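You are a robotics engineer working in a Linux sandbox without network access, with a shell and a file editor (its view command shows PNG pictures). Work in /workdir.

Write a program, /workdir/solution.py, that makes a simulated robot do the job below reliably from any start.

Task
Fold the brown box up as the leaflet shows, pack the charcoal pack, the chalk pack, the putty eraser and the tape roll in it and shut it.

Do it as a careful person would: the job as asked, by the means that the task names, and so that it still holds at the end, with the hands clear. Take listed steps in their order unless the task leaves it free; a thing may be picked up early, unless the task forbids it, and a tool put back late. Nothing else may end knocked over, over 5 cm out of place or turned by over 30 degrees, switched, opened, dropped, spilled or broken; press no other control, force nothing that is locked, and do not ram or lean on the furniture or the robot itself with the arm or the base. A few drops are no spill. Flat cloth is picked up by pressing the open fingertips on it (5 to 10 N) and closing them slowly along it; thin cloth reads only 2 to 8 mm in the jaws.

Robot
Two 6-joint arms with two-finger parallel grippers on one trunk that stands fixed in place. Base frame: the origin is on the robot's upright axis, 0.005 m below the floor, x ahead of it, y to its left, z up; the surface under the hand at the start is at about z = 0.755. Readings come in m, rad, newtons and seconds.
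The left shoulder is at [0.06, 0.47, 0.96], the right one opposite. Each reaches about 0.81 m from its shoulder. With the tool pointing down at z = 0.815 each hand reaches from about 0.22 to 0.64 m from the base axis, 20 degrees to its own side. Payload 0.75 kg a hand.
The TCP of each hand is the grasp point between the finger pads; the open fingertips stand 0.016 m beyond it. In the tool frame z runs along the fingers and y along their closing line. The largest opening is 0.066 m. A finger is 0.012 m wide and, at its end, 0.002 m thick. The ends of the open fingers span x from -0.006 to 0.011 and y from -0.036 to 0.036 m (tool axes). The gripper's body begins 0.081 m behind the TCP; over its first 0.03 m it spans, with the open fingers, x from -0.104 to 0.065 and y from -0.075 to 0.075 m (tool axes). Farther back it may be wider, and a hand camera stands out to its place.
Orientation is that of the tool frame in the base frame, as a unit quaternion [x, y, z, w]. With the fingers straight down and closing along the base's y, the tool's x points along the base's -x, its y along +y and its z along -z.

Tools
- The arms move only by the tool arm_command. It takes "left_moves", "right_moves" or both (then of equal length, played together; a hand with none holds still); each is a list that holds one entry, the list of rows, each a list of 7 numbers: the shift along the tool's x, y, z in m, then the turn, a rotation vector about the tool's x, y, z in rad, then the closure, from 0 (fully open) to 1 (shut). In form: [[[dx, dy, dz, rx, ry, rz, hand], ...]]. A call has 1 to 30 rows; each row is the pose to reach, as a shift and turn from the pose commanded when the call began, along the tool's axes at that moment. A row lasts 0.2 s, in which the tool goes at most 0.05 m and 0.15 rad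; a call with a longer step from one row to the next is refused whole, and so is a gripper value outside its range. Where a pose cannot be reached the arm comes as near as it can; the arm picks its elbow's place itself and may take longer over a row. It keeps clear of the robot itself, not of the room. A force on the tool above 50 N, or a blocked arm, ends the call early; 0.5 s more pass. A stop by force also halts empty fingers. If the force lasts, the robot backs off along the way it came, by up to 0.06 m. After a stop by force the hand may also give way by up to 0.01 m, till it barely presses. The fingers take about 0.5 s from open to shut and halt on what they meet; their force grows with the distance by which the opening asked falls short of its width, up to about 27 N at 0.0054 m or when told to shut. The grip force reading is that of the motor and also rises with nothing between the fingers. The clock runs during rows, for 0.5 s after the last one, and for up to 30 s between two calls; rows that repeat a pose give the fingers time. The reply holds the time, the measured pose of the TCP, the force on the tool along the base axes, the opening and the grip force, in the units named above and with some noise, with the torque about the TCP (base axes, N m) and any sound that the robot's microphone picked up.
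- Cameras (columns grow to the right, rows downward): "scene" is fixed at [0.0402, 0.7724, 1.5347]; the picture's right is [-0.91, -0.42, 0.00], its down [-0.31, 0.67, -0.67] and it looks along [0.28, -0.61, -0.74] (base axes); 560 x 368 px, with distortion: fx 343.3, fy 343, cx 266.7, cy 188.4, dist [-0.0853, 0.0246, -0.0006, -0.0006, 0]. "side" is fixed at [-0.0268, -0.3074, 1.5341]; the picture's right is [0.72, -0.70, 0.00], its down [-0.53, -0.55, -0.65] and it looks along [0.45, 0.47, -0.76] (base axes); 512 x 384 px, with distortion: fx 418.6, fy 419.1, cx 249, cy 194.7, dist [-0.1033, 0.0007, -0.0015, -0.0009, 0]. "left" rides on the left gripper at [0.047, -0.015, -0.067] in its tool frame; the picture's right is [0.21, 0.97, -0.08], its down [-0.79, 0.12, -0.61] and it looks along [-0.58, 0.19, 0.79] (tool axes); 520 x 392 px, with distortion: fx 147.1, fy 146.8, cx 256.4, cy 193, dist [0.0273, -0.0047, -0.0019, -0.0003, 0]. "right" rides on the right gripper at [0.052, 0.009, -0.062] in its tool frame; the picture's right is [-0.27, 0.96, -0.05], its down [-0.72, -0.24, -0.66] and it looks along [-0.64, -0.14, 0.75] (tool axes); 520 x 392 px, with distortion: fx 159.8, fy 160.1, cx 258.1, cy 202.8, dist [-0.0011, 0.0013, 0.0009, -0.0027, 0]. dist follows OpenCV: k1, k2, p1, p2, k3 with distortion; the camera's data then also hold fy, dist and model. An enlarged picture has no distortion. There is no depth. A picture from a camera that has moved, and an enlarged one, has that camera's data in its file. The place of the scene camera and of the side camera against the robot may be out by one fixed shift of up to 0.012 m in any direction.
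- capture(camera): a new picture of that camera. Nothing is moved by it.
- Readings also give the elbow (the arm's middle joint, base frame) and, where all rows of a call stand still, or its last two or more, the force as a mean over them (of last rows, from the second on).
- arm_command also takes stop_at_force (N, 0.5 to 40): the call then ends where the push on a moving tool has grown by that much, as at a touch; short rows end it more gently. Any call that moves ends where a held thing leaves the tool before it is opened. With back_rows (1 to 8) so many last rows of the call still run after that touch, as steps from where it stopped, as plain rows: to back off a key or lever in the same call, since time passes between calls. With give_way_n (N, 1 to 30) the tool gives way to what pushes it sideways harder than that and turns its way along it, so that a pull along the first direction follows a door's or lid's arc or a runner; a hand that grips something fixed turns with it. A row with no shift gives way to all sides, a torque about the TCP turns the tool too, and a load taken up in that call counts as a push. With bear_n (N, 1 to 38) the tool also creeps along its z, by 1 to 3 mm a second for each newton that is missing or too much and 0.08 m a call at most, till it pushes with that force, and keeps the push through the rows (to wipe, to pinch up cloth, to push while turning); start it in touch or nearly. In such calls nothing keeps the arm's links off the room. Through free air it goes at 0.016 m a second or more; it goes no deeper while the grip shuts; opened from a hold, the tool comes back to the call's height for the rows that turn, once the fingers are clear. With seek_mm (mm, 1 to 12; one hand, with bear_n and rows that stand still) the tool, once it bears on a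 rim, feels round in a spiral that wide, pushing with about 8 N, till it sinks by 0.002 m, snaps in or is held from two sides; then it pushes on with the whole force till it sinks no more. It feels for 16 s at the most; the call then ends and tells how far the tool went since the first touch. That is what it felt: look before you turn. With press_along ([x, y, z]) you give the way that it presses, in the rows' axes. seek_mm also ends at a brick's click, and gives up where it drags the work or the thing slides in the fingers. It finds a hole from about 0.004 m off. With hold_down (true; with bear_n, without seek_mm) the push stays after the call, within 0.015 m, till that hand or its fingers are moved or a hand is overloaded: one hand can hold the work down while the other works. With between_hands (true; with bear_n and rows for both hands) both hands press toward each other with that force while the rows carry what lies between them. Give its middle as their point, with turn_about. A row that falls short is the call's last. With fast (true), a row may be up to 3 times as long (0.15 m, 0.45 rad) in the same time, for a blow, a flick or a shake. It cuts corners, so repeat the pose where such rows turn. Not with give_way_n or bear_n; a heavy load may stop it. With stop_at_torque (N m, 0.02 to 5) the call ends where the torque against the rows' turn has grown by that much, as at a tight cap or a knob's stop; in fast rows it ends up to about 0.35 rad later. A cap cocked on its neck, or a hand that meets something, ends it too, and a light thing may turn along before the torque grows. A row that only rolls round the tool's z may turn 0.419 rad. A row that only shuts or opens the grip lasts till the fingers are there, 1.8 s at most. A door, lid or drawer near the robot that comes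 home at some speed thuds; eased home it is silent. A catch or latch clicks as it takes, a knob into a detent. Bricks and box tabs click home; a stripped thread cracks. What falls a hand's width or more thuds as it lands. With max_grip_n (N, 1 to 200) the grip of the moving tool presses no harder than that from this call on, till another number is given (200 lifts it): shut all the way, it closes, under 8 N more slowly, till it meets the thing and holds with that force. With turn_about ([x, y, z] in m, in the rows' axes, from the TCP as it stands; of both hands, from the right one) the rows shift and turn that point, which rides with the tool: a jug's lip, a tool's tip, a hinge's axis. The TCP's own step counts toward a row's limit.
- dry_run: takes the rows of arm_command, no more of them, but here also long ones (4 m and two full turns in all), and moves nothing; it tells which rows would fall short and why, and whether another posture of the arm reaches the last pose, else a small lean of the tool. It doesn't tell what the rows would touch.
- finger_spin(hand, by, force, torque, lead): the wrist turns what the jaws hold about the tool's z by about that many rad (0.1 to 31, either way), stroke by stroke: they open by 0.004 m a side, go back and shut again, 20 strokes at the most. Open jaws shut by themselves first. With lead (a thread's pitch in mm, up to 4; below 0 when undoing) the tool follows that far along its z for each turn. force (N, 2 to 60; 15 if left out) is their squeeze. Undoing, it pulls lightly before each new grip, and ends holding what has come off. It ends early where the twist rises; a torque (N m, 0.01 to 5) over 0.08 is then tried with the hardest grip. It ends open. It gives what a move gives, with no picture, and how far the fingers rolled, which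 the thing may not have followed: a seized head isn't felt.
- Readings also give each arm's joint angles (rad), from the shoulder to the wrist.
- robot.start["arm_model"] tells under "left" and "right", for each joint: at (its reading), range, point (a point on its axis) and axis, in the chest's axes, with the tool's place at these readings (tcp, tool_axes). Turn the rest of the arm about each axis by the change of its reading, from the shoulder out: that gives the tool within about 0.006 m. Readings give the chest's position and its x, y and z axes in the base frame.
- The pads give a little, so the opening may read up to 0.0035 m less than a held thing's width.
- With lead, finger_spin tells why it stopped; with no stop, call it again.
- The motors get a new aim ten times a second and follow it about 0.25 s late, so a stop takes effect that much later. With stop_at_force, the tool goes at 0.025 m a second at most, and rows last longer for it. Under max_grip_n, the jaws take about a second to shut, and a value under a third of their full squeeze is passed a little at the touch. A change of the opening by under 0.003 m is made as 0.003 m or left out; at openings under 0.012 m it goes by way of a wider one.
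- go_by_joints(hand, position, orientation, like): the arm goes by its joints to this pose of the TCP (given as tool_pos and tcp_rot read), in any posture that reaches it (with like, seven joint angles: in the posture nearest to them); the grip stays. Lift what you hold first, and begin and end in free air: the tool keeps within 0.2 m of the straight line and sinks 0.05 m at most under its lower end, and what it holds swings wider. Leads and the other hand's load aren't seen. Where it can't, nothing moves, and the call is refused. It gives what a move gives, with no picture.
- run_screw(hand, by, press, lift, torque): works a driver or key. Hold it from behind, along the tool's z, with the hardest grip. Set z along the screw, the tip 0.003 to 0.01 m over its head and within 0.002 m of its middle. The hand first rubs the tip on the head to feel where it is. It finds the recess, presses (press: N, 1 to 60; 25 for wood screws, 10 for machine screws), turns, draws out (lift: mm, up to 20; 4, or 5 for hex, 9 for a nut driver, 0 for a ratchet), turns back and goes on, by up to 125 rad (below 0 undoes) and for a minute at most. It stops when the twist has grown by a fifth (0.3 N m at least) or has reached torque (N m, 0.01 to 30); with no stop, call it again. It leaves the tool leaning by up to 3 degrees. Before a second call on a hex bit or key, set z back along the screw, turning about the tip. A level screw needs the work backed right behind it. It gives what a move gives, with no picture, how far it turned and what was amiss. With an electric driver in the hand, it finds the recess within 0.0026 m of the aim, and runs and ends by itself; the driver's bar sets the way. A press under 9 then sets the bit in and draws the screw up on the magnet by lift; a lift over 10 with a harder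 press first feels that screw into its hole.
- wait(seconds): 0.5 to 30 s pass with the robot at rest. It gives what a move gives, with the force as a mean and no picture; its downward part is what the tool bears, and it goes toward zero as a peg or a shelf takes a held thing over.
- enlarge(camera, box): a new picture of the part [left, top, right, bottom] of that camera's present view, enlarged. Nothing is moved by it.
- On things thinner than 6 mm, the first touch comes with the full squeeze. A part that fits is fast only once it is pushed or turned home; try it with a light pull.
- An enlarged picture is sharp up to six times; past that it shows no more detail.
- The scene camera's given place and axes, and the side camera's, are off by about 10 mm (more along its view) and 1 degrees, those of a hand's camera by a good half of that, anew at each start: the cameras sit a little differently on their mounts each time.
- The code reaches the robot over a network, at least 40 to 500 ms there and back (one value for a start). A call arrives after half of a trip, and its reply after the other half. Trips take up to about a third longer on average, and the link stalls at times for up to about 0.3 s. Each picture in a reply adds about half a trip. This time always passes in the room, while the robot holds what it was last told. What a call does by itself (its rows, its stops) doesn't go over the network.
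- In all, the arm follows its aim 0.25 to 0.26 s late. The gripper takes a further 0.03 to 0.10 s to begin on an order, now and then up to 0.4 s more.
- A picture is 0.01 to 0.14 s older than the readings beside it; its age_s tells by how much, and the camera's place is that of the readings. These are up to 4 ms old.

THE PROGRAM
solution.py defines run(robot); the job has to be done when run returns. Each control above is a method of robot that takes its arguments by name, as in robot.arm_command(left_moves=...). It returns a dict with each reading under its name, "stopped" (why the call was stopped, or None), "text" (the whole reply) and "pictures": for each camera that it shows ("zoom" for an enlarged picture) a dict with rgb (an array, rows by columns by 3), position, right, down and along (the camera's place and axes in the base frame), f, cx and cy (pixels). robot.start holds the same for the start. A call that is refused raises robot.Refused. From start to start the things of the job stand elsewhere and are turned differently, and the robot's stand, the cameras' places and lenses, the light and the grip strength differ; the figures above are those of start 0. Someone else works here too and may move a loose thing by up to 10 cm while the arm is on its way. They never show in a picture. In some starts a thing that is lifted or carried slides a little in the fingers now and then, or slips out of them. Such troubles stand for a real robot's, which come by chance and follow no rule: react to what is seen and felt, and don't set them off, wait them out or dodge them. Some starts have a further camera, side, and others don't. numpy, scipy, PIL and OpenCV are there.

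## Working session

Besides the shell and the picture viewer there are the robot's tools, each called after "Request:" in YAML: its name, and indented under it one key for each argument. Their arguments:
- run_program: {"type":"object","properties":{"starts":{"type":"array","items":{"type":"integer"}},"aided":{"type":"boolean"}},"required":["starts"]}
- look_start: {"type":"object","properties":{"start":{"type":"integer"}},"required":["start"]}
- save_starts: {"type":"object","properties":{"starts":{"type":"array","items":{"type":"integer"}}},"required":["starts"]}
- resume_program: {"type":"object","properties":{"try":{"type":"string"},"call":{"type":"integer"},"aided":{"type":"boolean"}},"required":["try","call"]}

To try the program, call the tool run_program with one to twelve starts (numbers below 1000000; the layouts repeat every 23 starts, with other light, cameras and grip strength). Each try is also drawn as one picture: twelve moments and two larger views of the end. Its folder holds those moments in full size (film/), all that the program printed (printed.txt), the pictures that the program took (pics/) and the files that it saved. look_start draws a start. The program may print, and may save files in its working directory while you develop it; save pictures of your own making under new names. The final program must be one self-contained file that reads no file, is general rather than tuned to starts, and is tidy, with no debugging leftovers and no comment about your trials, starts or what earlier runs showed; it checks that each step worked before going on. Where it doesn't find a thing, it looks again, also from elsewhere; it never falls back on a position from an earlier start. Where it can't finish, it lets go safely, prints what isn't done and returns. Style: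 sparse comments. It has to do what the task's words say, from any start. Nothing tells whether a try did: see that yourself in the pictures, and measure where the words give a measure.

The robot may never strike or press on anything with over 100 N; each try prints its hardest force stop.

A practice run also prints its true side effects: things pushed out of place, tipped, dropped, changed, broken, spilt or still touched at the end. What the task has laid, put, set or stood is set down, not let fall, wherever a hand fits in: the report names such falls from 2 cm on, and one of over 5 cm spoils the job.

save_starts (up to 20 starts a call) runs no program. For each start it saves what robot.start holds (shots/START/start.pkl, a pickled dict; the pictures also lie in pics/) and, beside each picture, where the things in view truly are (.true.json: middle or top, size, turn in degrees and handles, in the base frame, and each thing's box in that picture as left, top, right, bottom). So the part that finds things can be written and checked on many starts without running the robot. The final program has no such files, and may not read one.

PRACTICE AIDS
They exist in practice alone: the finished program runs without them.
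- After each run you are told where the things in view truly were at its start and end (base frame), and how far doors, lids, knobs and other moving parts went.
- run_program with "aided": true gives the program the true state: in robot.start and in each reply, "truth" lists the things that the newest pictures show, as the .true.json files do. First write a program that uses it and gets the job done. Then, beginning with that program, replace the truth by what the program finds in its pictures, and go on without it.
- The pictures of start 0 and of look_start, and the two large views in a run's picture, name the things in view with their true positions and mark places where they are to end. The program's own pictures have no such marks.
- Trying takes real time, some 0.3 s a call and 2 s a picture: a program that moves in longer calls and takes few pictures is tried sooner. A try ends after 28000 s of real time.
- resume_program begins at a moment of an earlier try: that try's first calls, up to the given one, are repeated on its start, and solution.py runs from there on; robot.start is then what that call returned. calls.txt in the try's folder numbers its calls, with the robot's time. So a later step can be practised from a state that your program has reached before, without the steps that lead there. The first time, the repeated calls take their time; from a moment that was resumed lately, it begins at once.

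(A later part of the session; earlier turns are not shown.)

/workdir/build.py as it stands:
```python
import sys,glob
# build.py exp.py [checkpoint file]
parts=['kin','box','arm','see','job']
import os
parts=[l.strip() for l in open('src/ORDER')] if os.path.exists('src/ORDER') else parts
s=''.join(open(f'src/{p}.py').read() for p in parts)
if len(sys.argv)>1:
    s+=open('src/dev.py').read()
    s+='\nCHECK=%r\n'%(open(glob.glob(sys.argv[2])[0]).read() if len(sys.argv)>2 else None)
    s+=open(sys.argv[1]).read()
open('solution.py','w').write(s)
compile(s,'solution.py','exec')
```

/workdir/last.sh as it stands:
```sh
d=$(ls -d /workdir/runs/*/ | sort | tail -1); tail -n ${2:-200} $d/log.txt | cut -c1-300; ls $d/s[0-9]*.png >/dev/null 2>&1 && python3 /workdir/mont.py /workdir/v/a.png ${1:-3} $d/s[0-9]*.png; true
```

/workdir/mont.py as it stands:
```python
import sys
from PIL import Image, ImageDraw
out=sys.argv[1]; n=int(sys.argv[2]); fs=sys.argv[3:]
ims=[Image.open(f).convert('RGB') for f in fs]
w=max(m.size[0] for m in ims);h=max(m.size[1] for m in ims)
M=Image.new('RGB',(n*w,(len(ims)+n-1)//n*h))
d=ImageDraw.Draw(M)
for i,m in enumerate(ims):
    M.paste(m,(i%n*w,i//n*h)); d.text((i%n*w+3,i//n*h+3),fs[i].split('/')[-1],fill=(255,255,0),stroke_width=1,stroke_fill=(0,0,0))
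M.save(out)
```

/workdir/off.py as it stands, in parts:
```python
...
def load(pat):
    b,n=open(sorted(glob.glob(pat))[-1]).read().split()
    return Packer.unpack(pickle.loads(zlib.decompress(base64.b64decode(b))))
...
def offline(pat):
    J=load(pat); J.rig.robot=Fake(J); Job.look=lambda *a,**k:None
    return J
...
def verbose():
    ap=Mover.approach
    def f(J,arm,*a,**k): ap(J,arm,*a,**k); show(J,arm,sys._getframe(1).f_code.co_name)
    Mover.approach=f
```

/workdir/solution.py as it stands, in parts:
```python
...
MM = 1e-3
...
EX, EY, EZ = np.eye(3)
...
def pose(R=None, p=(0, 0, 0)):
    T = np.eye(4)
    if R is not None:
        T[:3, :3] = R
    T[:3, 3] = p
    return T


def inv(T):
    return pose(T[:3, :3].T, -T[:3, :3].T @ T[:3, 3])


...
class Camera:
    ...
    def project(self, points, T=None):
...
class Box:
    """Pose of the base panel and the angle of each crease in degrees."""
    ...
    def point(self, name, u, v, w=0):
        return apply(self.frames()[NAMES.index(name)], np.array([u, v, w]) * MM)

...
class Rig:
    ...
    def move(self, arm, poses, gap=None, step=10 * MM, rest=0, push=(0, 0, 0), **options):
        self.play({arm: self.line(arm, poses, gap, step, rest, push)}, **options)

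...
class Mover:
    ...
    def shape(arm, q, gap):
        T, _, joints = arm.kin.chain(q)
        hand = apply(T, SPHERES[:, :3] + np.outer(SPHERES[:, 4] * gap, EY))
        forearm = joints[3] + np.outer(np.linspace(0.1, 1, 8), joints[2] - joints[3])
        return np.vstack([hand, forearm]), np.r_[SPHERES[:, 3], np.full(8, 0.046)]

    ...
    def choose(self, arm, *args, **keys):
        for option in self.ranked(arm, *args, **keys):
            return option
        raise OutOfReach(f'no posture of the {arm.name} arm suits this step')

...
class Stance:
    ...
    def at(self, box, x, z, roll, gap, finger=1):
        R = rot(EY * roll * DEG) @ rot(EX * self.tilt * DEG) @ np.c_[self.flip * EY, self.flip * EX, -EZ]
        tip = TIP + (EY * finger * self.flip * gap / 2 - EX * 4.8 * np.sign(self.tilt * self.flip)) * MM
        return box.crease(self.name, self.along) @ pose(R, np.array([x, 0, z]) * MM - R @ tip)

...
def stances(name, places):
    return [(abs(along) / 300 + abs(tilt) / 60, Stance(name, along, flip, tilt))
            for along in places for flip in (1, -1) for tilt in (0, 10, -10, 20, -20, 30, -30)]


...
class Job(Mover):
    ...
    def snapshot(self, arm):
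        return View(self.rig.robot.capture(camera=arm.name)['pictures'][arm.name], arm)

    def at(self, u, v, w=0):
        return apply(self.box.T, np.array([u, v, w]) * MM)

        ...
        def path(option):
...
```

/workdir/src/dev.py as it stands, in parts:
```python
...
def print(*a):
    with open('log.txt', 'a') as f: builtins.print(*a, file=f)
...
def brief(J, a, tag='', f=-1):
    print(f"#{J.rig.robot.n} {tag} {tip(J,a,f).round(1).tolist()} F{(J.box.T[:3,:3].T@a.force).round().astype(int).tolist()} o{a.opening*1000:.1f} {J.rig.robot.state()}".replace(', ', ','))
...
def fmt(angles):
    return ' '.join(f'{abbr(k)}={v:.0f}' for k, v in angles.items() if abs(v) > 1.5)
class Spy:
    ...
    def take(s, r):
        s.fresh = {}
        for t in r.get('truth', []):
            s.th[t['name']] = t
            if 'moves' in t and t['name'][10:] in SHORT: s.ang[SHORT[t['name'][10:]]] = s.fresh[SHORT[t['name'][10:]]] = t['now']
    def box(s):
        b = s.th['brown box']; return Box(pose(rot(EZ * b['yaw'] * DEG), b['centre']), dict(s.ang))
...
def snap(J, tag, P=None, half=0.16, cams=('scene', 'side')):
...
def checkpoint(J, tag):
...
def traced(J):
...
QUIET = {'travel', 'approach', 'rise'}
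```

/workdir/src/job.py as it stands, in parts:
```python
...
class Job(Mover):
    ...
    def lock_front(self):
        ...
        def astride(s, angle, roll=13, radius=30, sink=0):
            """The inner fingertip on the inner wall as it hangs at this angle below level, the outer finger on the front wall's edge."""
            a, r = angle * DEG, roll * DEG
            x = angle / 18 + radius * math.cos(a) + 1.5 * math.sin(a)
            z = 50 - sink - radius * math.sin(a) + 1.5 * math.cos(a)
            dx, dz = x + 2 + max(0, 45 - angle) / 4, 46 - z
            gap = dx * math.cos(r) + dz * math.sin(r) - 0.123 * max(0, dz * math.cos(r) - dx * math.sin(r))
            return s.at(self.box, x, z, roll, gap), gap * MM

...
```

```bash
cd /workdir && cat src/see.py src/dev.py && for f in src/e1.py src/e2.py src/e3.py t1.py; do echo "## $f"; cat $f; done; ls runs
```

```text
class View(Camera):
    def __init__(self, picture, arm=None, shift=None):
        super().__init__(picture)
        self.given, self.arm, self.shift = self.T, arm, shift
        self.q = arm.q.copy() if arm else None
        self.slack = np.zeros(6)
        self.place()

    def place(self):
        if self.arm:
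            self.T = self.arm.correction(self.q) @ self.given @ small(self.arm.mount) @ small(self.slack)
        else:
            self.T = self.given @ small(self.shift) @ small(self.slack)
        return self.T

    def edge_profiles(self, px, normal, backed, reach):
        spots = px[:, None] + np.arange(-reach - 5, reach + 6)[None, :, None] * normal[:, None]
        log = sample(self.log, spots)
        blue, warmth = np.exp(log[..., 2]), log[..., 0] - log[..., 2]
        rise = (blue[:, 6:-4] - blue[:, 4:-6]) / np.maximum(blue[:, 7:-3], blue[:, 3:-7])
        cools = np.maximum(warmth[:, :-10], warmth[:, 3:-7]) - warmth[:, 7:-3] > 0.1
        usable = (log[:, :-10, 0] > math.log(90)) & self.inside(spots[:, 5:-5], 4)
        return rise, usable & cools & (rise > 0.06) & ~backed[:, None]

    def match(self, box, reach):
        index, local, px, normal, backed = box.contour(self)
        if len(index) == 0:
            return index, local, px, normal
        g, ok = self.edge_profiles(px, normal, backed, reach)
        ok[:, [0, -1]] = False
        ok[:, 1:-1] &= (g[:, 1:-1] >= g[:, :-2]) & (g[:, 1:-1] > g[:, 2:])
        score = ok * np.minimum(g, 0.15) * np.exp(-0.5 * (np.arange(-reach, reach + 1) / reach) ** 2)
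        i = np.flatnonzero(ok.any(1))
        j = score[i].argmax(1)
        a, b, c = g[i, j - 1], g[i, j], g[i, j + 1]
        shift = j - reach + 0.5 * (a - c) / np.minimum(a - 2 * b + c, -1e-6)
        return index[i], local[i], px[i] + shift[:, None] * normal[i], normal[i]


def twist_of(A, B):
    D = A @ inv(B)
    return np.r_[D[:3, 3], rotvec(D[:3, :3])]


def edge_rows(view, box, matches):
    """Pixel misfits of matched edge points, and how they change with a twist of those points."""
    index, local, target, normal = matches
    frames = box.frames()[EDGE_PANEL[index]]
    P = np.einsum('nij,nj->ni', frames[:, :3, :3], local) + frames[:, :3, 3]
    px = view.project(P)
    g = np.stack([np.sum((view.project(P + 1e-6 * e) - px) * normal, 1) for e in np.eye(3)], 1) / 1e-6
    return np.sum((px - target) * normal, 1), np.c_[g, np.cross(P, g)]


def shifted(T, x):
    return pose(rot(x[3:]) @ T[:3, :3], T[:3, 3] + x[:3])


def calibrate(views, box, reaches=(20, 14, 9, 6, 4, 3)):
    """Fits joint offsets, camera mounts and the blank's pose to all pictures of the flat blank."""
    start, move = box.T, np.zeros(6)
    blocks = {id(move): (move, np.array([.03, .03, .01, 1e-6, 1e-6, .1]))}
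    owned = []
    for v in views:
        own = [(v.slack, np.repeat([0.6 * MM, 0.004] if v.arm else [1e-5, 1e-4], 3))]
        if v.arm:
            own += [(v.arm.offsets, np.array([.01, .01, .012, .03, .03, .04])), (v.arm.mount, np.repeat([4 * MM, 0.007], 3))]
        else:
            own += [(v.shift, np.array([.008, .008, .012, .012, .012, .012]))]
        blocks.update({id(x): (x, s) for x, s in own})
        owned.append([x for x, _ in own])
    slot = {key: np.arange(6 * i, 6 * i + 6) for i, key in enumerate(blocks)}
    sigma = np.concatenate([s for _, s in blocks.values()])
    for reach in reaches:
        matches = [v.match(box, reach) for v in views]
        for _ in range(3):
            H = np.diag(sigma ** -2.0)
            b = np.concatenate([x for x, _ in blocks.values()]) / sigma ** 2
            for v, own, m in zip(views, owned, matches):
                if len(m[0]) < 15:
                    continue
                base = v.place()
                twists = [twist_of(shifted(start, move + 1e-6 * e), box.T) for e in np.eye(6)]
                for x in own:
                    for k in range(6):
                        x[k] += 1e-6
                        twists.append(-twist_of(v.place(), base))
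                        x[k] -= 1e-6
                v.place()
                r, G = edge_rows(v, box, m)
                J = G @ np.array(twists).T / 1e-6
                w = 1 / (1 + (4 * r / reach) ** 2) / max(4, reach ** 2 / 2)
                cols = np.concatenate([slot[id(x)] for x in [move] + own])
                H[np.ix_(cols, cols)] += J.T @ (J * w[:, None])
                b[cols] += J.T @ (w * r)
            step = np.linalg.solve(H, b)
            for key, (x, _) in blocks.items():
                x -= step[slot[key]]
            box.T = shifted(start, move)
            for v in views:
                v.place()


def carried_by(name):
    def above(n):
        return n is not None and (n == name or above(PANELS[n][0]))
    return np.array([above(n) for n in NAMES])


CARRIED = {name: carried_by(name) for name in NAMES}


def refine(views, box, creases=None, drift=(8 * MM, 0.05), reaches=(14, 9, 6, 4, 3)):
    """Fits the box's place on the table and the named creases (name: spread in degrees) to the pictures."""
    creases = creases or {}
    names, start, first = list(creases), box.T, box.angles
    n = 3 + len(names)
    sigma = np.r_[drift[0], drift[0], drift[1], [creases[k] * DEG for k in names],
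                  np.concatenate([np.repeat([0.8 * MM, 0.006] if v.arm else [0.3 * MM, 0.0005], 3) for v in views])]
    x = np.zeros(len(sigma))
    for reach in reaches:
        matches = [v.match(box, reach) for v in views]
        for _ in range(3):
            H, b = np.diag(sigma ** -2.0), x / sigma ** 2
            frames = box.frames()
            twists = [np.r_[EX, 0, 0, 0], np.r_[EY, 0, 0, 0], np.r_[np.cross(box.T[:3, 3], EZ), EZ]]
            for k in names:
                F = frames[NAMES.index(k)]
                axis = F[:3, :3] @ PANELS[k][2]
                twists.append(np.r_[np.cross(apply(F, PANELS[k][1]), axis), axis])
            moved = np.array([CARRIED['base']] * 3 + [CARRIED[k] for k in names] + [CARRIED['base']] * 6).T
            for i, (v, m) in enumerate(zip(views, matches)):
                if len(m[0]) < 8:
                    continue
                own = [-np.r_[a, 0, 0, 0] for a in v.T[:3, :3].T] + [-np.r_[np.cross(v.T[:3, 3], a), a] for a in v.T[:3, :3].T]
                r, G = edge_rows(v, box, m)
                J = G @ np.array(twists + own).T * moved[EDGE_PANEL[m[0]]]
                w = 1 / (1 + (4 * r / reach) ** 2) / max(4, reach ** 2 / 2)
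                cols = np.r_[:n, n + 6 * i:n + 6 * i + 6]
                H[np.ix_(cols, cols)] += J.T @ (J * w[:, None])
                b[cols] += J.T @ (w * r)
            x -= np.linalg.solve(H, b)
            box = Box(shifted(start, np.r_[x[:2], 0, 0, 0, x[2]]), first | {k: first[k] + x[3 + j] / DEG for j, k in enumerate(names)})
            for i, v in enumerate(views):
                v.slack = x[n + 6 * i:n + 6 * i + 6].copy()
                v.place()
    return box

import pickle, base64, zlib, io, os, re
from PIL import Image
np.set_printoptions(suppress=True, linewidth=200, precision=1)
import builtins
def print(*a):
    with open('log.txt', 'a') as f: builtins.print(*a, file=f)
def tip(J, a, f=-1): return apply(inv(J.box.T) @ a.tool, TIP + EY * f * a.opening / 2) * 1000
def brief(J, a, tag='', f=-1):
    print(f"#{J.rig.robot.n} {tag} {tip(J,a,f).round(1).tolist()} F{(J.box.T[:3,:3].T@a.force).round().astype(int).tolist()} o{a.opening*1000:.1f} {J.rig.robot.state()}".replace(', ', ','))
SHORT = {'left side': ('side', -1), 'right side': ('side', 1), 'left front ear': ('front ear', -1), 'right front ear': ('front ear', 1),
         'front wall': 'front', 'wall top': 'top', 'inner wall': 'inner', 'left back ear': ('back ear', -1), 'right back ear': ('back ear', 1),
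         'back wall': 'back', 'lid': 'lid', 'left lid wing': ('wing', -1), 'right lid wing': ('wing', 1), 'lid flap': 'flap'}
def abbr(k):
    return k if isinstance(k, str) else ''.join(w[0] for w in k[0].split()) + '-+'[k[1] > 0]
def fmt(angles):
    return ' '.join(f'{abbr(k)}={v:.0f}' for k, v in angles.items() if abs(v) > 1.5)
class Spy:
    def __init__(s, robot):
        s.r = robot; s.start = robot.start; s.Refused = robot.Refused; s.n = 0; s.th = {}; s.ang = {}; s.fresh = {}; s.k = 0; s.rec = []; s.J = None; s.take(robot.start)
    def take(s, r):
        s.fresh = {}
        for t in r.get('truth', []):
            s.th[t['name']] = t
            if 'moves' in t and t['name'][10:] in SHORT: s.ang[SHORT[t['name'][10:]]] = s.fresh[SHORT[t['name'][10:]]] = t['now']
    def box(s):
        b = s.th['brown box']; return Box(pose(rot(EZ * b['yaw'] * DEG), b['centre']), dict(s.ang))
    def state(s):
        b = s.th.get('brown box')
        if not b: return ''
        return f"box {[round(x*1000) for x in b['centre']]} {b['yaw']:.0f} t{b['tilt']} " + fmt({k: s.fresh[k] for k in NAMES if k in s.fresh})
    def __getattr__(s, name):
        def f(**k):
            s.n += 1
            r = getattr(s.r, name)(**k); s.take(r)
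            s.last = r
            if s.J and name == 'arm_command':
                s.rec.append((s.n, {a.name: a.command for a in s.J.rig.arms.values()}, {x: y for x, y in r.items() if x not in ('pictures', 'truth', 'text')}))
                if s.n % 5 == 0: pickle.dump(s.rec, open('rec.pkl', 'wb'))
            odd = [l for l in r['text'].split('\n') if not re.match(r'(left_|right_|chest|time_s|taken|left joints|right joints|[\d.]+ times|every row)', l)]
            if odd: print(f'  #{s.n} !', ' | '.join(odd)[:300])
            return r
        return f
def note(J, tag=''):
    r = J.rig
    o = ' '.join(f"{a.name[0]}: e{(J.box.T[:3,:3].T@a.error()[:3]*1000).round().astype(int).tolist()} fz{a.force[2]:.0f} o{a.opening*1000:.1f}" for a in r.arms.values() if a.aim is not None and a.tool[2,3]<J.box.T[2,3]+0.29)
    print(f'#{r.robot.n} {tag} {o} | {r.robot.state()}'.replace(', ', ','))
def snap(J, tag, P=None, half=0.16, cams=('scene', 'side')):
    spy = J.rig.robot
    for cam in cams:
        if cam in ('left', 'right'):
            p = spy.capture(camera=cam)['pictures'][cam]
        elif cam in J.fixed:
            c = J.fixed[cam]; Q = J.box.T[:3, 3] + 0.03 * EZ if P is None else P
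            x, y = c.project(Q); h = half / np.linalg.norm(Q - c.T[:3, 3]) * c.focal[0]
            H, W = c.rgb.shape[:2]
            p = spy.enlarge(camera=cam, box=[max(0, int(x - h)), max(0, int(y - h * .7)), min(W, int(x + h)), min(H, int(y + h * .7))])['pictures']['zoom']
        else: continue
        Image.fromarray(p['rgb']).save(f's{spy.n:03d}_{tag}_{cam}.png')
def checkpoint(J, tag):
    spy = J.rig.robot; J.rig.robot = None; J.rig.heard = ''
    import copy
    K = copy.deepcopy(J); J.rig.robot = spy
    for c in K.fixed.values():
        for a, v in list(vars(c).items()):
            if isinstance(v, np.ndarray) and v.size > 1e4: setattr(c, a, np.zeros(v.shape[:2] + (0,)))
    open(f'ck_{tag}.txt', 'w').write(base64.b64encode(zlib.compress(pickle.dumps(Packer.pack(K)))).decode() + f' {spy.n}')
    print(f'CHECKPOINT {tag} call {spy.n}')
class Packer:
    @staticmethod
    def pack(o):
        f = io.BytesIO()
        class P(pickle.Pickler):
            def persistent_id(s, x):
                return x.__name__ if isinstance(x, type) and globals().get(x.__name__) is x and x.__module__ == Packer.__module__ else None
        P(f).dump(o); return f.getvalue()
    @staticmethod
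    def unpack(b):
        class U(pickle.Unpickler):
            def persistent_load(s, n): return globals()[n]
        return U(io.BytesIO(b)).load()
def restore(spy):
    b, n = CHECK.split()
    J = Packer.unpack(pickle.loads(zlib.decompress(base64.b64decode(b)))); J.rig.robot = spy; spy.n = int(n); spy.J = J
    return J
def overlay(view, box, name):
    im = view.rgb.copy()
    _, _, px, _, bk = box.contour(view)
    for p, b in zip(px, bk): im[int(round(p[1])), int(round(p[0]))] = (255, 0, 255) if b else (0, 255, 0)
    Image.fromarray(im).save(name)
def run(robot):
    import traceback
    spy = Spy(robot)
    J = restore(spy) if CHECK else Job(spy)
    spy.J = J
    try: experiment(J, J.rig, J.rig.left, J.rig.right, spy)
    except Exception: print(traceback.format_exc()[-700:])
    pickle.dump(spy.rec, open('rec.pkl', 'wb'))
    checkpoint(J, 'end')
class Thing:
    def __init__(s, T, size): s.T, s.size = T, size
ITEMS = {'charcoal pack': 'charcoal pack', 'chalk pack': 'chalk pack', 'putty eraser': 'putty eraser', 'tape roll': 'tape roll'}
def true_things(J):
    spy = J.rig.robot
    J.things = {k: Thing(pose(rot(EZ * spy.th[k]['yaw'] * DEG), spy.th[k]['centre']), np.array(spy.th[k]['size'])) for k in ITEMS if k in spy.th}
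def true_look(J, names=(), *a, **k):
    spy = J.rig.robot; pics = {}; spy.seen = {}
    for cam in ('left', 'right'): pics[cam] = spy.capture(camera=cam)['pictures'][cam]; spy.seen.update(spy.fresh)
    for cam, c in J.fixed.items():
        Q = J.at(0, 40, 40); x, y = c.project(Q); h = 0.27 / np.linalg.norm(Q - c.T[:3, 3]) * c.focal[0]; H, W = c.rgb.shape[:2]
        pics[cam] = spy.enlarge(camera=cam, box=[max(0, int(x - h)), max(0, int(y - h * .8)), min(W, int(x + h)), min(H, int(y + h * .8))])['pictures']['zoom']; spy.seen.update(spy.fresh)
    guess = J.box; z = J.box.T[2, 3]
    J.box = Box(spy.box().T, guess.angles | spy.seen); J.box.T[2, 3] = z; true_things(J)
    pickle.dump(dict(pics=pics, T=J.box.T, angles=J.box.angles, guess=(guess.T, guess.angles), names=list(names), th=spy.th,
                     arms={a.name: (a.q, a.offsets, a.mount, a.opening) for a in J.rig.arms.values()}, fixed={n: (c.given, c.shift) for n, c in J.fixed.items()}), open(f'look{spy.n:04d}.pkl', 'wb'))
    print(f"#{spy.n} LOOK {(J.box.T[:2,3]*1000).round().astype(int).tolist()} {spy.th['brown box']['yaw']:.0f} {fmt(spy.seen)}")
def traced(J):
    play = Rig.play
    def f(s, tracks, **k):
        import sys
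        fr = sys._getframe(1)
        while fr.f_code.co_name in ('move', 'swing', 'nudge', 'settle'): fr = fr.f_back
        try: play(s, tracks, **k)
        finally:
            if fr.f_code.co_name not in QUIET:
                for a in tracks: brief(J, a, f"{fr.f_code.co_name}:{fr.f_lineno-fr.f_code.co_firstlineno} {a.name[0]} e{(J.box.T[:3,:3].T@a.error()[:3]*1000).round().astype(int).tolist()} g{s.robot.last[a.name+'_grip_force']:.0f}", 0)
    Rig.play = f
QUIET = {'travel', 'approach', 'rise'}
## src/e1.py
import pickle,time
def run(robot):
    S=robot.start
    b=[t for t in S['truth'] if t['name']=='brown box'][0]
    c=np.array(b['centre']);rng=np.random.default_rng(1)
    D=np.diag([-1.,1,-1]);log=[]
    for h in ('left','right'):
        K=Kinematics(S['arm_model'][h],S['chest position'])
        T0=pose(D,np.array(S[h+'_tool_pos']));T0[2,3]=1.0
        r=robot.go_by_joints(hand=h,position=list(T0[:3,3]),orientation=[0,1,0,0])
        cmd=T0
        def go(q,grip,pic,hold=0,slow=1):
            nonlocal cmd
            q0=K.inverse(cmd);T=K.forward(q)
            n=int(max(np.abs(q-q0).sum()/0.14,np.linalg.norm(T[:3,3]-cmd[:3,3])/0.03))*slow+slow
            Ts=[K.forward(q0+(q-q0)*(i+1)/n) for i in range(n)]+[T]*hold
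            for i in range(0,len(Ts),30):
                rows=[[*(inv(cmd)@t)[:3,3],*rotvec((inv(cmd)@t)[:3,:3]),grip] for t in Ts[i:i+30]]
                t0=time.time()
                r=robot.arm_command(**{h+'_moves':[np.array(rows).tolist()]});cmd=Ts[i:i+30][-1]
                if r['stopped']: print(r['text'])
            e=dict(h=h,q=q,q0=q0,r={k:v for k,v in r.items() if k!='truth'},n=n,hold=hold,dt=time.time()-t0)
            if pic: e['pic']=robot.capture(camera=h)['pictures'][h]
            log.append(e)
        for k in range(30 if h=='left' else 14):
            for tr in range(5000):
                p=c+rng.uniform([-0.1,-0.15,0.06],[0.05,0.2,0.18]) if h=='left' else c+rng.uniform([-0.1,-0.2,0.07],[0.05,0.05,0.18])
                R=rot(np.r_[rng.uniform(-0.6,0.6,2),0])@rot(EZ*rng.uniform(-2,2))@D
                T=pose(R,p)
                if K.margin(T)>0.25 and R[0,2]>-0.25: break
            else: continue
            q=K.inverse(T);g=rng.choice([0,0,1,0.5])
            go(q,g,True,hold=int(rng.choice([0,4])))
            if k%2==0:
                go(q+rng.normal(0,1,6)*[.03,.02,.03,.05,.05,.05],g,True,hold=int(rng.choice([0,4])))
                go(q,g,False)
                go(q,g,False,hold=5)
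        go(K.inverse(pose(D,[0.3,0.45 if h=='left' else -0.4,1.05])),0,False)
    pickle.dump((S,log),open('log.pkl','wb'))
## src/e2.py
Job.look=true_look
def experiment(J,rig,L,R,spy):
    traced(J); QUIET.add('lever')
    J.curl_front()
    checkpoint(J,'pin')
    assert J.box.angles['front']>75
    J.lock_front()
    snap(J,'end')
    checkpoint(J,'front')
## src/e3.py
def experiment(J,rig,L,R,spy):
    for a in (L,R): a.preload=np.zeros(6);a.push=np.zeros(3)
    def b(tag,f=1): brief(J,L,f'{tag} g{spy.last.get("left_grip_force")}',f)
    # drag
    G=hand_pose(J.at(0,50,1.5),J.way(0,1)); up=lambda T,h: pose(None,EZ*h*MM)@T
    rig.swing(L,up(G,50),FULL_GAP); rig.move(L,[up(G,8)]); rig.move(L,[G],step=3*MM); rig.move(L,[G],push=-15*EZ,rest=1); b('pressed')
    goal=pose(None,[0.41,0.2,J.box.T[2,3]]); G2=goal@inv(J.box.T)@G
    for k in range(1,7): rig.move(L,[blend(G,G2,k/6)],push=-15*EZ,step=5*MM); b('dragged')
    goal=spy.box().T
    rig.move(L,[up(G2,90)]); J.box=refine([J.snapshot(L)],Box(goal),reaches=(20,14,9,6,4,3)); print(J.box.T[:3,3]*1000,rotvec(J.box.T[:3,:3])/DEG); b('up')
    checkpoint(J,'d')
    def P(x,z,t,g,f=1): return hand_pose(J.at(-91.5+x,0,z),J.way(1,0),J.way(t,0)*DEG,f,g*MM)
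    def A(r,a,t,g,f,off=0): return P(-r*math.cos(a*DEG)-off*math.sin(a*DEG),r*math.sin(a*DEG)-off*math.cos(a*DEG),t,g,f)
    g=50
    rig.swing(L,P(3,50,-2.5,g),g*MM); rig.move(L,[P(3,12,-2.5,g)]); rig.settle(L)
    J.box=refine([J.snapshot(L)],J.box)
    rig.move(L,[P(3,1.5,-2.5,g)],step=3*MM)
    F=-14*EZ
    rig.move(L,[L.goal],push=F,rest=1); b('press')
    rig.move(L,[P(3,1.5,-2.5,48)],0,push=F,rest=3,max_grip_n=9); b('squeeze')
    for t in (15,40,55): rig.move(L,[P(3,1.5,t,47)],0,push=F,step=4*MM); b(f'roll{t}')
    rig.move(L,[P(3,1.5,35,47)],0,push=F,step=4*MM); b('unroll')
    rig.move(L,[P(3,3,30,54)],54*MM,rest=2); b('off')
    a0=spy.ang['side',-1]
    rig.move(L,[A(50,a0,-25,30,-1,6)],30*MM); b('lean')
    rig.move(L,[A(28,a0,-25,30,-1,13)],30*MM,step=4*MM); b('under')
    for a,g in ((a0+10,16),(a0+20,10),(55,6),(58,3),(60,0)):
        rig.move(L,[A(24,a,-25,max(g,3),-1,1.5+g/3)],g*MM,step=2*MM,rest=1,max_grip_n=20); b(f'close{g}')
    snap(J,'a',J.at(-110,0,20),0.07,('side','left'))
    for t in (0,25,40,55):
        rig.move(L,[A(24,t+85,t,3,-1,1.5)],step=3*MM); b(f'turn{t}')
    snap(J,'b',J.at(-80,0,20),0.07,('side','left'))
    checkpoint(J,'f')
    rig.move(L,[A(24,140,t,g,-1,1.5) for t,g in ((45,10),(30,18),(15,26),(0,34))],np.array([10,18,26,34])*MM,step=4*MM); b('handover',-1)
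    for a in (150,160,170,178):
        rig.move(L,[A(24,a,-10,34,-1,1.5)],step=2*MM,push=-6*EZ,rest=1); b(f'press{a}',-1)
    for a in (150,130,110,90,70):
        rig.move(L,[A(24,a,-10,40,-1,1.5)],40*MM,step=2*MM); b(f'back{a}',-1)
## t1.py
exec(open('off.py').read())
verbose()
for y in (0.233,):
    J=offline('runs/019*/ck_ears.txt'); J.park(J.left); J.box.T[1,3]=y
    g=J.lever('top',J.box.point('inner',0,-192),(0,)); print(g)
    J.box=J.curled(0,42)
    J.curl_front(); show(J,J.right); J.lock_front()
print(J.rig.robot.n,J.rig.robot.rows)
002_start1
003_start2
004_start18
004_start2
004_start8
005_start2
006_start2
007_start2
008_start2
009_start2
010_start2
011_start2
012_start2
013_start2
014_start2
015_start2
016_start2
017_start2
018_start2
019_start2
020_start2
021_start2
022_start2
023_start2
024_start2
025_start2
026_start2
027_start2
```

View /workdir/start0/pics/000_scene.png

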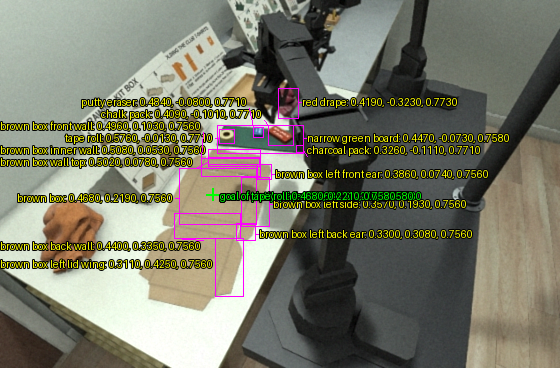

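```bash
cd /workdir && python3 - <<'E'
import json,glob
f=sorted(glob.glob('shots/2/pics/*scene.true.json'))[0]
d=json.load(open(f))
for t in (d if isinstance(d,list) else d.get('things',d)):
    if any(k in t['name'] for k in ('inner','top','front wall','lid flap')) or t['name']=='brown box': print(t)
E
tail -n 32 runs/020_start2/log.txt | cut -c1-200; echo; tail -n 25 runs/024_start2/log.txt | cut -c1-200; ls runs/020_start2 runs/024_start2
```

```text
{'name': 'brown box', 'centre': [0.425, 0.055, 0.745], 'size': [0.183, 0.193, 0.003], 'yaw': -12.0, 'tilt': 0, 'foot_top_z': [0.743, 0.746], 'box': [207, 129, 301, 209]}
{'name': 'brown box front wall', 'centre': [0.401, -0.062, 0.745], 'moves': 'turns', 'axis': [-0.98, 0.2, 0.0], 'pivot': [0.406, -0.039, 0.745], 'now': -0.0, 'shut_open': [90.0, 0.0], 'box': [243, 175, 311, 222]}
{'name': 'brown box wall top', 'centre': [0.396, -0.087, 0.745], 'moves': 'turns', 'axis': [-0.98, 0.2, 0.0], 'pivot': [0.397, -0.084, 0.745], 'now': 0.0, 'shut_open': [90.0, 0.0], 'box': [253, 187, 311, 223]}
{'name': 'brown box inner wall', 'centre': [0.391, -0.112, 0.745], 'handles': [[0.388, -0.126, 0.745]], 'moves': 'turns', 'axis': [-0.98, 0.2, 0.0], 'pivot': [0.395, -0.09, 0.745], 'now': 0.0, 'shut_open': [90.0, 0.0], 'box': [255, 189, 320, 235]}
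#204 LOOK [412, 233] -1 inner=5 top=19 fe+=88 fe-=89 s+=82 s-=81
CHECKPOINT lev call 204
#210 steady:9 l e[-3,3,0] g18 [-27.3,57.4,1.6] F[15,-6,18] o0.0 box [412,233,745] -1 t0 s-=81 fe-=89 s+=82 fe+=88
#214 curl_front:24 r e[0,0,1] g17 [-76.0,-184.0,3.4] F[-6,-12,7] o0.0 box [412,233,745] -1 t0 top=19 inner=5 s-=81 fe-=89 s+=82 fe+=88
#215 curl_front:24 r e[0,2,2] g17 [-75.7,-178.8,15.7] F[1,-3,-7] o0.0 box [412,233,745] -1 t0 front=3 top=23 inner=7 s-=81 fe-=89 s+=82 fe+=88
#216 curl_front:24 r e[0,2,2] g17 [-75.7,-159.6,38.7] F[-2,-3,-8] o0.0 box [412,233,745] -1 t0 front=11 top=39 inner=15 s-=81 fe-=89 s+=82 fe+=88
#217 curl_front:24 r e[0,2,3] g17 [-75.9,-144.8,52.0] F[-8,-18,5] o0.0 box [412,233,745] -1 t0 front=22 top=47 inner=15 s-=81 fe-=89 s+=82 fe+=88
#218 curl_front:24 r e[-1,2,1] g17 [-74.6,-126.4,62.2] F[-9,-17,5] o0.0 box [412,233,745] -1 t0 front=38 top=52 inner=15 s-=81 fe-=89 s+=82 fe+=88
#219 curl_front:24 r e[-3,2,-2] g17 [-73.3,-106.5,67.6] F[-8,-18,4] o0.0 box [412,233,745] -1 t0 front=58 top=49 inner=14 s-=81 fe-=89 s+=82 fe+=88
#220 curl_front:24 r e[-2,0,-5] g17 [-73.5,-85.6,67.7] F[-8,-17,7] o0.0 box [412,233,745] -1 t0 front=76 top=49 inner=14 s-=81 fe-=89 s+=82 fe+=88
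#221 curl_front:24 r e[-2,-2,-9] g17 [-73.5,-68.8,62.8] F[-9,-17,8] o0.0 box [412,233,745] -1 t0 front=91 top=49 inner=14 s-=81 fe-=98 s+=82 fe+=97
#222 curl_front:24 r e[-4,-1,-11] g17 [-72.3,-59.4,53.1] F[-7,-19,10] o0.0 box [412,234,745] -1 t0 front=92 top=48 inner=41 s-=82 fe-=98 s+=82 fe+=100
#223 curl_front:25 r e[-4,-1,-9] g18 [-72.2,-59.2,51.6] F[0,-8,10] o0.0 box [412,234,745] -1 t0 front=91 top=48 inner=43 s-=82 fe-=98 s+=82 fe+=100
CHECKPOINT pin call 227
#232 lock_front:14 l e[-1,0,-5] g2 [56.8,-81.5,38.0] F[-22,15,11] o33.8 box [410,233,745] 0 t0 front=89 top=53 inner=65 s-=84 fe-=92 s+=84 fe+=92
#233 lock_front:15 r e[0,1,2] g18 [-75.8,-82.6,86.3] F[9,20,-7] o0.0 box [410,233,745] 0 t0 front=88 top=55 inner=69 s-=85 fe-=91 s+=85 fe+=91
  #235 ! stopped in row 4 (left hand): the held thing left the tool; the commanded pose is now the measured one
#236 lock_front:18 l e[-2,4,-4] g1 [57.5,-89.3,28.7] F[9,-5,12] o26.6 box [410,234,745] 0 t0 front=88 top=53 inner=95 s-=86 fe-=89 s+=86 fe+=89
  #237 ! stopped in row 4 (left hand): the held thing left the tool; the commanded pose is now the measured one
  #238 ! stopped in row 1 (left hand): the held thing left the tool; the commanded pose is now the measured one
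#239 lock_front:18 l e[-2,0,-3] g2 [57.6,-90.0,22.2] F[-22,15,9] o16.9 box [410,233,745] 0 t0 front=89 top=56 inner=108 s-=87 fe-=90 s+=87 fe+=90
#240 lock_front:18 l e[-2,-1,-3] g4 [57.3,-92.6,20.4] F[-25,19,11] o9.7 box [410,234,745] -1 t0 front=90 top=58 inner=119 s-=88 fe-=90 s+=88 fe+=90
#241 lock_front:19 l e[-2,0,-2] g20 [57.6,-93.3,20.0] F[1,3,18] o8.3 box [410,234,746] -1 t1 front=91 top=60 inner=120 s-=88 fe-=90 s+=88 fe+=90
#242 lock_front:20 l e[-1,0,-1] g0 [56.9,-93.0,18.5] F[14,-7,-1] o26.6 box [411,227,745] -1 t0 front=88 top=48 inner=103 s-=88 fe-=89 s+=88 fe+=89
#247 LOOK [413, 223] 0 fe+=89 inner=102 front=88 top=46 s+=87 fe-=89 s-=87
CHECKPOINT front call 249
CHECKPOINT end call 249

#238 steady:9 l e[-1,3,0] g13 [-28.6,57.0,1.5] F[11,-5,16] o0.0 box [413,239,745] -1 t0 s-=81 fe-=88 s+=82 fe+=88
#242 curl_front:23 r e[2,-1,0] g16 [-78.2,-94.8,68.1] F[-9,-18,4] o0.0 box [413,239,745] -1 t0 front=51 top=53 inner=36 s-=81 fe-=88 s+=82 fe+=88
#246 LOOK [413, 239] -1 fe-=88 inner=36 top=53 s-=81 front=51 s+=82 fe+=88
#247 curl_front:30 r e[0,4,8] g16 [-78.1,-75.3,65.1] F[-9,-21,5] o0.0 box [413,239,745] -1 t0 front=68 top=55 inner=34 s-=81 fe-=88 s+=82 fe+=88
#248 curl_front:30 r e[0,3,6] g16 [-78.1,-64.1,60.9] F[-11,-21,6] o0.0 box [413,239,745] -1 t0 front=78 top=55 inner=34 s-=81 fe-=88 s+=82 fe+=88
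#249 curl_front:30 r e[0,1,2] g16 [-78.0,-58.0,56.0] F[-10,-19,8] o0.0 box [413,239,745] -1 t0 front=84 top=54 inner=36 s-=82 fe-=94 s+=82 fe+=92
#250 curl_front:30 r e[0,-1,-3] g17 [-78.1,-54.1,51.9] F[-8,-16,10] o0.0 box [413,239,745] -1 t0 front=89 top=53 inner=39 s-=82 fe-=99 s+=82 fe+=97
#255 LOOK [412, 239] -1 fe-=99 inner=40 s-=83 top=54 front=89 fe+=97 s+=83
CHECKPOINT pin call 255
#260 lock_front:15 l e[0,0,-2] g0 [55.6,-88.4,37.6] F[-10,4,10] o45.0 box [412,239,745] -1 t0 front=91 top=71 inner=46 s-=88 fe-=96 s+=88 fe+=96
#261 lock_front:16 r e[1,2,4] g17 [-77.9,-78.4,90.7] F[4,11,-9] o0.0 box [412,239,745] -1 t0 front=91 top=75 inner=45 s-=88 fe-=95 s+=88 fe+=94
#263 lock_front:19 l e[-1,-2,6] g0 [56.4,-83.8,22.2] F[6,-3,9] o35.3 box [412,239,745] -1 t0 front=90 top=90 inner=48 s-=89 fe-=92 s+=89 fe+=92
  #264 ! stopped in row 3 (left hand): the held thing left the tool; the commanded pose is now the measured one
#265 lock_front:19 l e[-1,0,10] g0 [56.2,-85.6,11.6] F[-2,2,7] o26.6 box [412,240,745] -1 t0 front=88 top=97 inner=59 s-=90 fe-=90 s+=90 fe+=90
#266 lock_front:19 l e[-1,-2,5] g13 [56.4,-86.5,11.1] F[-25,18,13] o22.3 box [412,240,745] -1 t0 front=89 top=94 inner=65 s-=90 fe-=90 s+=90 fe+=90
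#267 lock_front:19 l e[-2,-5,2] g19 [57.1,-87.7,11.3] F[-26,22,16] o20.9 box [413,239,745] -1 t0 front=88 top=90 inner=72 s-=90 fe-=90 s+=90 fe+=90
#268 lock_front:20 l e[-2,-5,2] g17 [57.2,-88.1,11.2] F[-25,21,22] o20.2 box [413,239,745] -1 t0 front=88 top=88 inner=74 s-=90 fe-=90 s+=90 fe+=90
#269 lock_front:21 l e[1,0,4] g0 [54.9,-86.9,18.0] F[12,-8,-7] o60.5 box [413,240,747] -1 t1 front=59 top=55 inner=40 s-=81 fe-=88 s+=82 fe+=88
#274 LOOK [414, 243] 0 fe+=88 inner=40 top=54 front=52 s+=82 fe-=88 s-=81
CHECKPOINT front call 276
CHECKPOINT end call 276
runs/020_start2:
calls.txt
ck_end.txt
ck_front.txt
ck_lev.txt
ck_pin.txt
film
film.png
log.txt
look0204.pkl
look0247.pkl
pics
printed.txt
rec.pkl
s226_pin_scene.png
s227_pin_side.png
s248_end_scene.png
s249_end_side.png
solution.py

runs/024_start2:
calls.txt
ck_end.txt
ck_front.txt
ck_pin.txt
film
film.png
log.txt
look0246.pkl
look0255.pkl
look0274.pkl
pics
printed.txt
rec.pkl
s275_end_scene.png
s276_end_side.png
solution.py
```

```bash
cd /workdir && cat > src/e2.py <<'E'
Job.look=true_look
def experiment(J,rig,L,R,spy):
    traced(J); QUIET.add('lever')
    J.look()
    J.lock_front()
    snap(J,'end')
    checkpoint(J,'front')
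E
python3 - <<'E'
import re
s=open('/workdir/src/job.py').read()
s=s.replace("x = angle / 18 + radius * math.cos(a) + 1.5 * math.sin(a)","x = 5 + radius * math.cos(a) + 1.5 * math.sin(a)").replace("z = 50 - sink - radius","z = 49 - sink - radius")
open('/workdir/src/job.py','w').write(s)
E
python3 build.py src/e2.py 'runs/020*/ck_pin.txt' && cat > t2.py <<'E'
exec(open('off.py').read())
verbose()
J=offline('runs/020*/ck_pin.txt'); print(fmt(J.box.angles)); J.lock_front()
E
python3 t2.py
```

```text
front=90 top=55 inner=47 s-=81 fe-=89 s+=82 fe+=88
lock_front left tip [ 55. -84.  60.] z [-0.34 -0.21 -0.92] x [-0.94  0.08  0.33] q [0.52 0.91 0.99 0.36 1.46 0.39] clear 12
```

Request:
resume_program:
  try: "020_start2"
  call: 227
  aided: true

```text
start 2: the program ran to its end; ended at 541 s after 34 calls; force stops 0; side effects: none; picture: runs/028_start2/film.png
truly, at the start (base frame, m): brown box middle [0.425, 0.055, 0.745], turned -12.0 degrees; charcoal pack middle [0.48, -0.273, 0.76], turned 85.0 degrees; brown box inside top [0.426, 0.057, 0.746], turned -12.0 degrees; chalk pack middle [0.393, -0.245, 0.76], turned -92.0 degrees; putty eraser middle [0.332, -0.24, 0.759], turned -142.0 degrees; tape roll middle [0.276, -0.197, 0.76], turned 174.0 degrees; brown box left side middle [0.314, 0.078, 0.745], turned to 0.0 degrees (shut 90.0, open 0.0); brown box left front ear middle [0.289, -0.041, 0.745], turned to -0.0 degrees (shut 90.0, open 0.0); brown box front wall middle [0.401, -0.062, 0.745], turned to -0.0 degrees (shut 90.0, open 0.0); brown box wall top middle [0.396, -0.087, 0.745], turned to 0.0 degrees (shut 90.0, open 0.0); brown box inner wall middle [0.391, -0.112, 0.745], turned to 0.0 degrees (shut 90.0, open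 0.0); brown box left back ear middle [0.338, 0.194, 0.745], turned to 0.0 degrees (shut 90.0, open 0.0); brown box back wall middle [0.45, 0.172, 0.745], turned to -0.0 degrees (shut 90.0, open 0.0); brown box right side middle [0.537, 0.032, 0.745], turned to 0.0 degrees (shut 90.0, open 0.0); red drape middle [0.322, -0.421, 0.762], its own corners [[0.293, -0.4, 0.744], [0.235, -0.459, 0.76], [0.382, -0.494, 0.744], [0.361, -0.339, 0.744]], 28% lying open; brown box right front ear middle [0.512, -0.087, 0.745], turned to -0.0 degrees (shut 90.0, open 0.0)
truly, at the end (base frame, m): brown box middle [0.41, 0.237, 0.745], turned 1.0 degrees; charcoal pack middle [0.48, -0.273, 0.76], turned 85.0 degrees; brown box inside top [0.41, 0.239, 0.746], turned 1.0 degrees; chalk pack middle [0.393, -0.245, 0.76], turned -92.0 degrees; putty eraser middle [0.332, -0.24, 0.759], turned -142.0 degrees; tape roll middle [0.276, -0.197, 0.76], turned 174.0 degrees; brown box right front ear middle [0.477, 0.144, 0.771], turned to 87.9 degrees (shut 90.0, open 0.0); brown box inner wall middle [0.411, 0.133, 0.796], turned to 70.1 degrees (shut 90.0, open 0.0); brown box wall top middle [0.411, 0.113, 0.784], turned to 34.9 degrees (shut 90.0, open 0.0); brown box front wall middle [0.411, 0.127, 0.763], turned to 52.4 degrees (shut 90.0, open 0.0); brown box right side middle [0.505, 0.238, 0.767], turned to 81.7 degrees (shut 90.0, open 0.0); brown box left front ear middle [0.344, 0.142, 0.771], turned to 87.9 degrees (shut 90.0, open 0.0); brown box left side middle [0.315, 0.236, 0.767], turned to 81.3 degrees (shut 90.0, open 0.0); brown box right back ear middle [0.504, 0.357, 0.767], turned to -1.1 degrees (shut 90.0, open 0.0); brown box back wall middle [0.409, 0.357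, 0.745], turned to -0.0 degrees (shut 90.0, open 0.0); brown box left back ear middle [0.313, 0.355, 0.767], turned to -1.1 degrees (shut 90.0, open 0.0)
truly, parts that move: brown box left side turns from 90 (shut) to 0 (open) degrees: 0 at the start, 0 to 88 on the way, 81.3 at the end; brown box left front ear turns from 90 (shut) to 0 (open) degrees: -0 at the start, -0 to 98.1 on the way, 87.9 at the end; brown box front wall turns from 90 (shut) to 0 (open) degrees: -0 at the start, -0 to 91.5 on the way, 52.4 at the end; brown box wall top turns from 90 (shut) to 0 (open) degrees: 0 at the start, 0 to 62.6 on the way, 34.9 at the end; brown box inner wall turns from 90 (shut) to 0 (open) degrees: 0 at the start, 0 to 120.6 on the way, 70.1 at the end; brown box left back ear turns from 90 (shut) to 0 (open) degrees: 0 at the start, -1.1 to 0 on the way, -1.1 at the end; brown box back wall turns from 90 (shut) to 0 (open) degrees: -0 at the start, -1.7 to 0.6 on the way, -0 at the end; brown box right side turns from 90 (shut) to 0 (open) degrees: 0 at the start, 0 to 88 on the way, 81.7 at the end
```

```bash
cd /workdir && ./last.sh 2
```

```text
#231 LOOK [411, 233] -1 fe-=97 inner=52 top=51 front=91 s-=84 fe+=99 s+=84
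#235 follow:2 l e[1,1,1] g0 [53.9,-83.8,42.9] F[3,-2,10] o40.0 box [411,233,745] -1 t0 front=90 top=55 inner=62 s-=85 fe-=93 s+=85 fe+=93
#236 follow:2 l e[2,1,-1] g0 [53.8,-85.1,37.6] F[3,-2,10] o33.8 box [411,233,745] -1 t0 front=88 top=56 inner=73 s-=85 fe-=90 s+=85 fe+=90
#237 lock_front:22 r e[-1,1,2] g18 [-73.6,-75.2,64.1] F[10,20,-8] o0.0 box [410,232,745] 0 t0 front=88 top=58 inner=74 s-=86 fe-=90 s+=86 fe+=90
#238 follow:2 l e[0,2,-5] g7 [55.9,-88.4,34.5] F[-26,14,12] o30.2 box [412,232,745] 0 t0 front=87 top=56 inner=82 s-=86 fe-=89 s+=86 fe+=89
#239 follow:2 l e[-1,1,-8] g11 [56.3,-91.4,32.9] F[-19,12,14] o26.6 box [412,231,747] -1 t1 front=88 top=53 inner=93 back=-2 s-=86 fe-=89 s+=86 fe+=89
#240 follow:2 l e[-1,-2,-7] g9 [56.6,-93.5,28.6] F[-14,11,12] o20.2 box [413,231,745] -1 t0 front=89 top=54 inner=107 s-=87 fe-=90 s+=87 fe+=90
#241 follow:2 l e[-1,0,-4] g8 [56.7,-95.5,26.1] F[-21,12,9] o15.1 box [413,231,745] -1 t0 front=90 top=56 inner=116 s-=87 fe-=90 s+=87 fe+=90
#242 lock_front:29 l e[-1,2,-3] g11 [56.6,-95.4,24.1] F[-22,14,10] o9.4 box [413,231,745] -1 t0 front=91 top=57 inner=121 s-=88 fe-=90 s+=88 fe+=90
#243 lock_front:30 l e[-2,2,-6] g10 [57.2,-95.6,20.8] F[-2,2,30] o8.6 box [413,231,745] -1 t0 front=91 top=60 inner=119 s-=88 fe-=90 s+=88 fe+=90
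#244 lock_front:32 l e[0,1,-2] g7 [55.3,-94.2,22.8] F[-8,5,-7] o8.6 box [412,233,747] -1 t1 front=90 top=60 inner=119 s-=88 fe-=90 s+=88 fe+=90
#245 lock_front:35 r e[-1,0,3] g17 [-74.1,-85.3,58.3] F[12,19,-8] o0.0 box [412,233,747] -1 t1 front=90 top=60 inner=119 s-=88 fe-=90 s+=88 fe+=90
#246 lock_front:36 r e[1,0,-1] g17 [-76.0,-85.5,61.5] F[10,18,-8] o0.0 box [412,233,747] -1 t1 front=90 top=60 inner=119 s-=88 fe-=90 s+=88 fe+=90
#247 lock_front:36 r e[0,-1,-1] g18 [-74.7,-84.0,62.4] F[-10,-16,4] o0.0 box [412,233,747] -1 t1 front=90 top=60 inner=119 s-=88 fe-=90 s+=88 fe+=90
#248 lock_front:36 r e[-1,0,0] g17 [-74.1,-84.8,60.9] F[9,17,-8] o0.0 box [412,233,747] -1 t1 front=90 top=60 inner=119 s-=88 fe-=90 s+=88 fe+=90
#249 lock_front:38 r e[2,2,-1] g18 [-77.1,-87.1,50.1] F[-7,-14,14] o0.0 box [412,233,747] 0 t2 front=91 top=60 inner=119 s-=88 fe-=90 s+=88 fe+=90
#250 lock_front:38 r e[2,3,-1] g17 [-77.2,-87.7,50.1] F[3,9,19] o0.0 box [411,233,749] 0 t2 front=90 top=62 inner=118 s-=88 fe-=90 s+=88 fe+=90
#251 lock_front:38 r e[2,3,-1] g18 [-77.5,-88.3,50.0] F[13,22,24] o0.0 box [411,233,749] 0 t2 front=90 top=63 inner=117 s-=88 fe-=90 s+=88 fe+=90
#254 lock_front:41 l e[-1,-1,0] g0 [56.2,-85.6,21.9] F[-28,17,4] o60.1 box [410,236,745] 1 t0 front=59 top=35 inner=70 s-=81 fe-=88 s+=82 fe+=88
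#259 LOOK [410, 237] 1 fe+=88 inner=70 top=35 front=52 s+=82 fe-=88 s-=81
CHECKPOINT front call 261
CHECKPOINT end call 261
```

```bash
cd /workdir && cat >> src/dev.py <<'E'
def rewind(J, rec, n):
    """set the arms' state to that after call n of an earlier try"""
    _, cmds, reply = [r for r in rec if r[0] == n][0]
    for a in J.rig.arms.values():
        a.take(reply); a.command = cmds[a.name]; a.aim = a.q + a.offsets; a.trim = np.zeros(6); a.gap = a.opening
    J.rig.robot.n = n
def closeup(J, cam, P, half, tag):
    spy = J.rig.robot
    c = J.fixed[cam] if cam in J.fixed else J.snapshot(J.rig.arms[cam])
    x, y = c.project(P); h = half / np.linalg.norm(P - c.T[:3, 3]) * c.focal[0]; H, W = c.rgb.shape[:2]
    if cam not in J.fixed: Image.fromarray(c.rgb).save(f's{spy.n:03d}_{tag}_{cam}.png')
    try: p = spy.enlarge(camera=cam, box=[max(0, int(x - h)), max(0, int(y - h * .7)), min(W, int(x + h)), min(H, int(y + h * .7))])['pictures']['zoom']
    except spy.Refused: return
    Image.fromarray(p['rgb']).save(f's{spy.n:03d}_{tag}_{cam}.png')
def chain(J):
    a = J.rig.robot.ang; b = Box(pose(), dict(a))
    p = b.point('inner', 50, -195) * 1000
    return f"({a['front']},{a['top']},{a['inner']}) tab x{p[1]+96.5:.2f} z{p[2]:.2f}"
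E
cat > build.py <<'E'
import sys,glob,pickle,os
# build.py exp.py [checkpoint file [call]]
parts=[l.strip() for l in open('src/ORDER')]
s=''.join(open(f'src/{p}.py').read() for p in parts)
if len(sys.argv)>1:
    s+=open('src/dev.py').read()
    s+='\nCHECK=%r\n'%(open(glob.glob(sys.argv[2])[0]).read() if len(sys.argv)>2 else None)
    if len(sys.argv)>3:
        rec=[r for r in pickle.load(open(os.path.dirname(glob.glob(sys.argv[2])[0])+'/rec.pkl','rb')) if r[0]==int(sys.argv[3])]
        s+='REC=pickle.loads(%r)\n'%pickle.dumps(rec)
    s+=open(sys.argv[1]).read()
open('solution.py','w').write(s)
compile(s,'solution.py','exec')
E
cat > src/e2.py <<'E'
Job.look=true_look
def experiment(J,rig,L,R,spy):
    rewind(J,REC,242); z=J.box.T[2,3]; J.box=spy.box(); J.box.T[2,3]=z
    def b(tag): brief(J,L,f'{tag} g{spy.last.get("left_grip_force")} {chain(J)}',0)
    closeup(J,'left',J.at(-50,-88,2),0.03,'tab'); closeup(J,'scene',J.at(0,-88,20),0.1,'tab')
    T=inv(J.box.T)@L.tool; print(T.round(2).tolist())
    s=J.choose(L, stances('front', (60,)), lambda s: [s.at(J.box,9,20,5,9)], 20 * MM)
    s=min((o for _,o in stances('front',(60,))),key=lambda s:np.abs(s.at(J.box,9,20,13,15)-L.tool).sum()); print(vars(s))
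    for z in (20,14,9):
        rig.move(L,[s.at(J.box,8.5,z,3,9)],2*MM,step=2*MM,push=-4*EZ,rest=2,max_grip_n=12); b(f'z{z}')
    for g in (12,20,27):
        rig.move(L,[s.at(J.box,8.5,8,3,9)],0,step=2*MM,push=-28*EZ,rest=2,max_grip_n=g); b(f'push g{g}')
    closeup(J,'left',J.at(-50,-88,2),0.03,'tab'); closeup(J,'scene',J.at(0,-88,20),0.1,'tab')
E
python3 build.py src/e2.py 'runs/028*/ck_end.txt' 242
```

```text
(no output)
```

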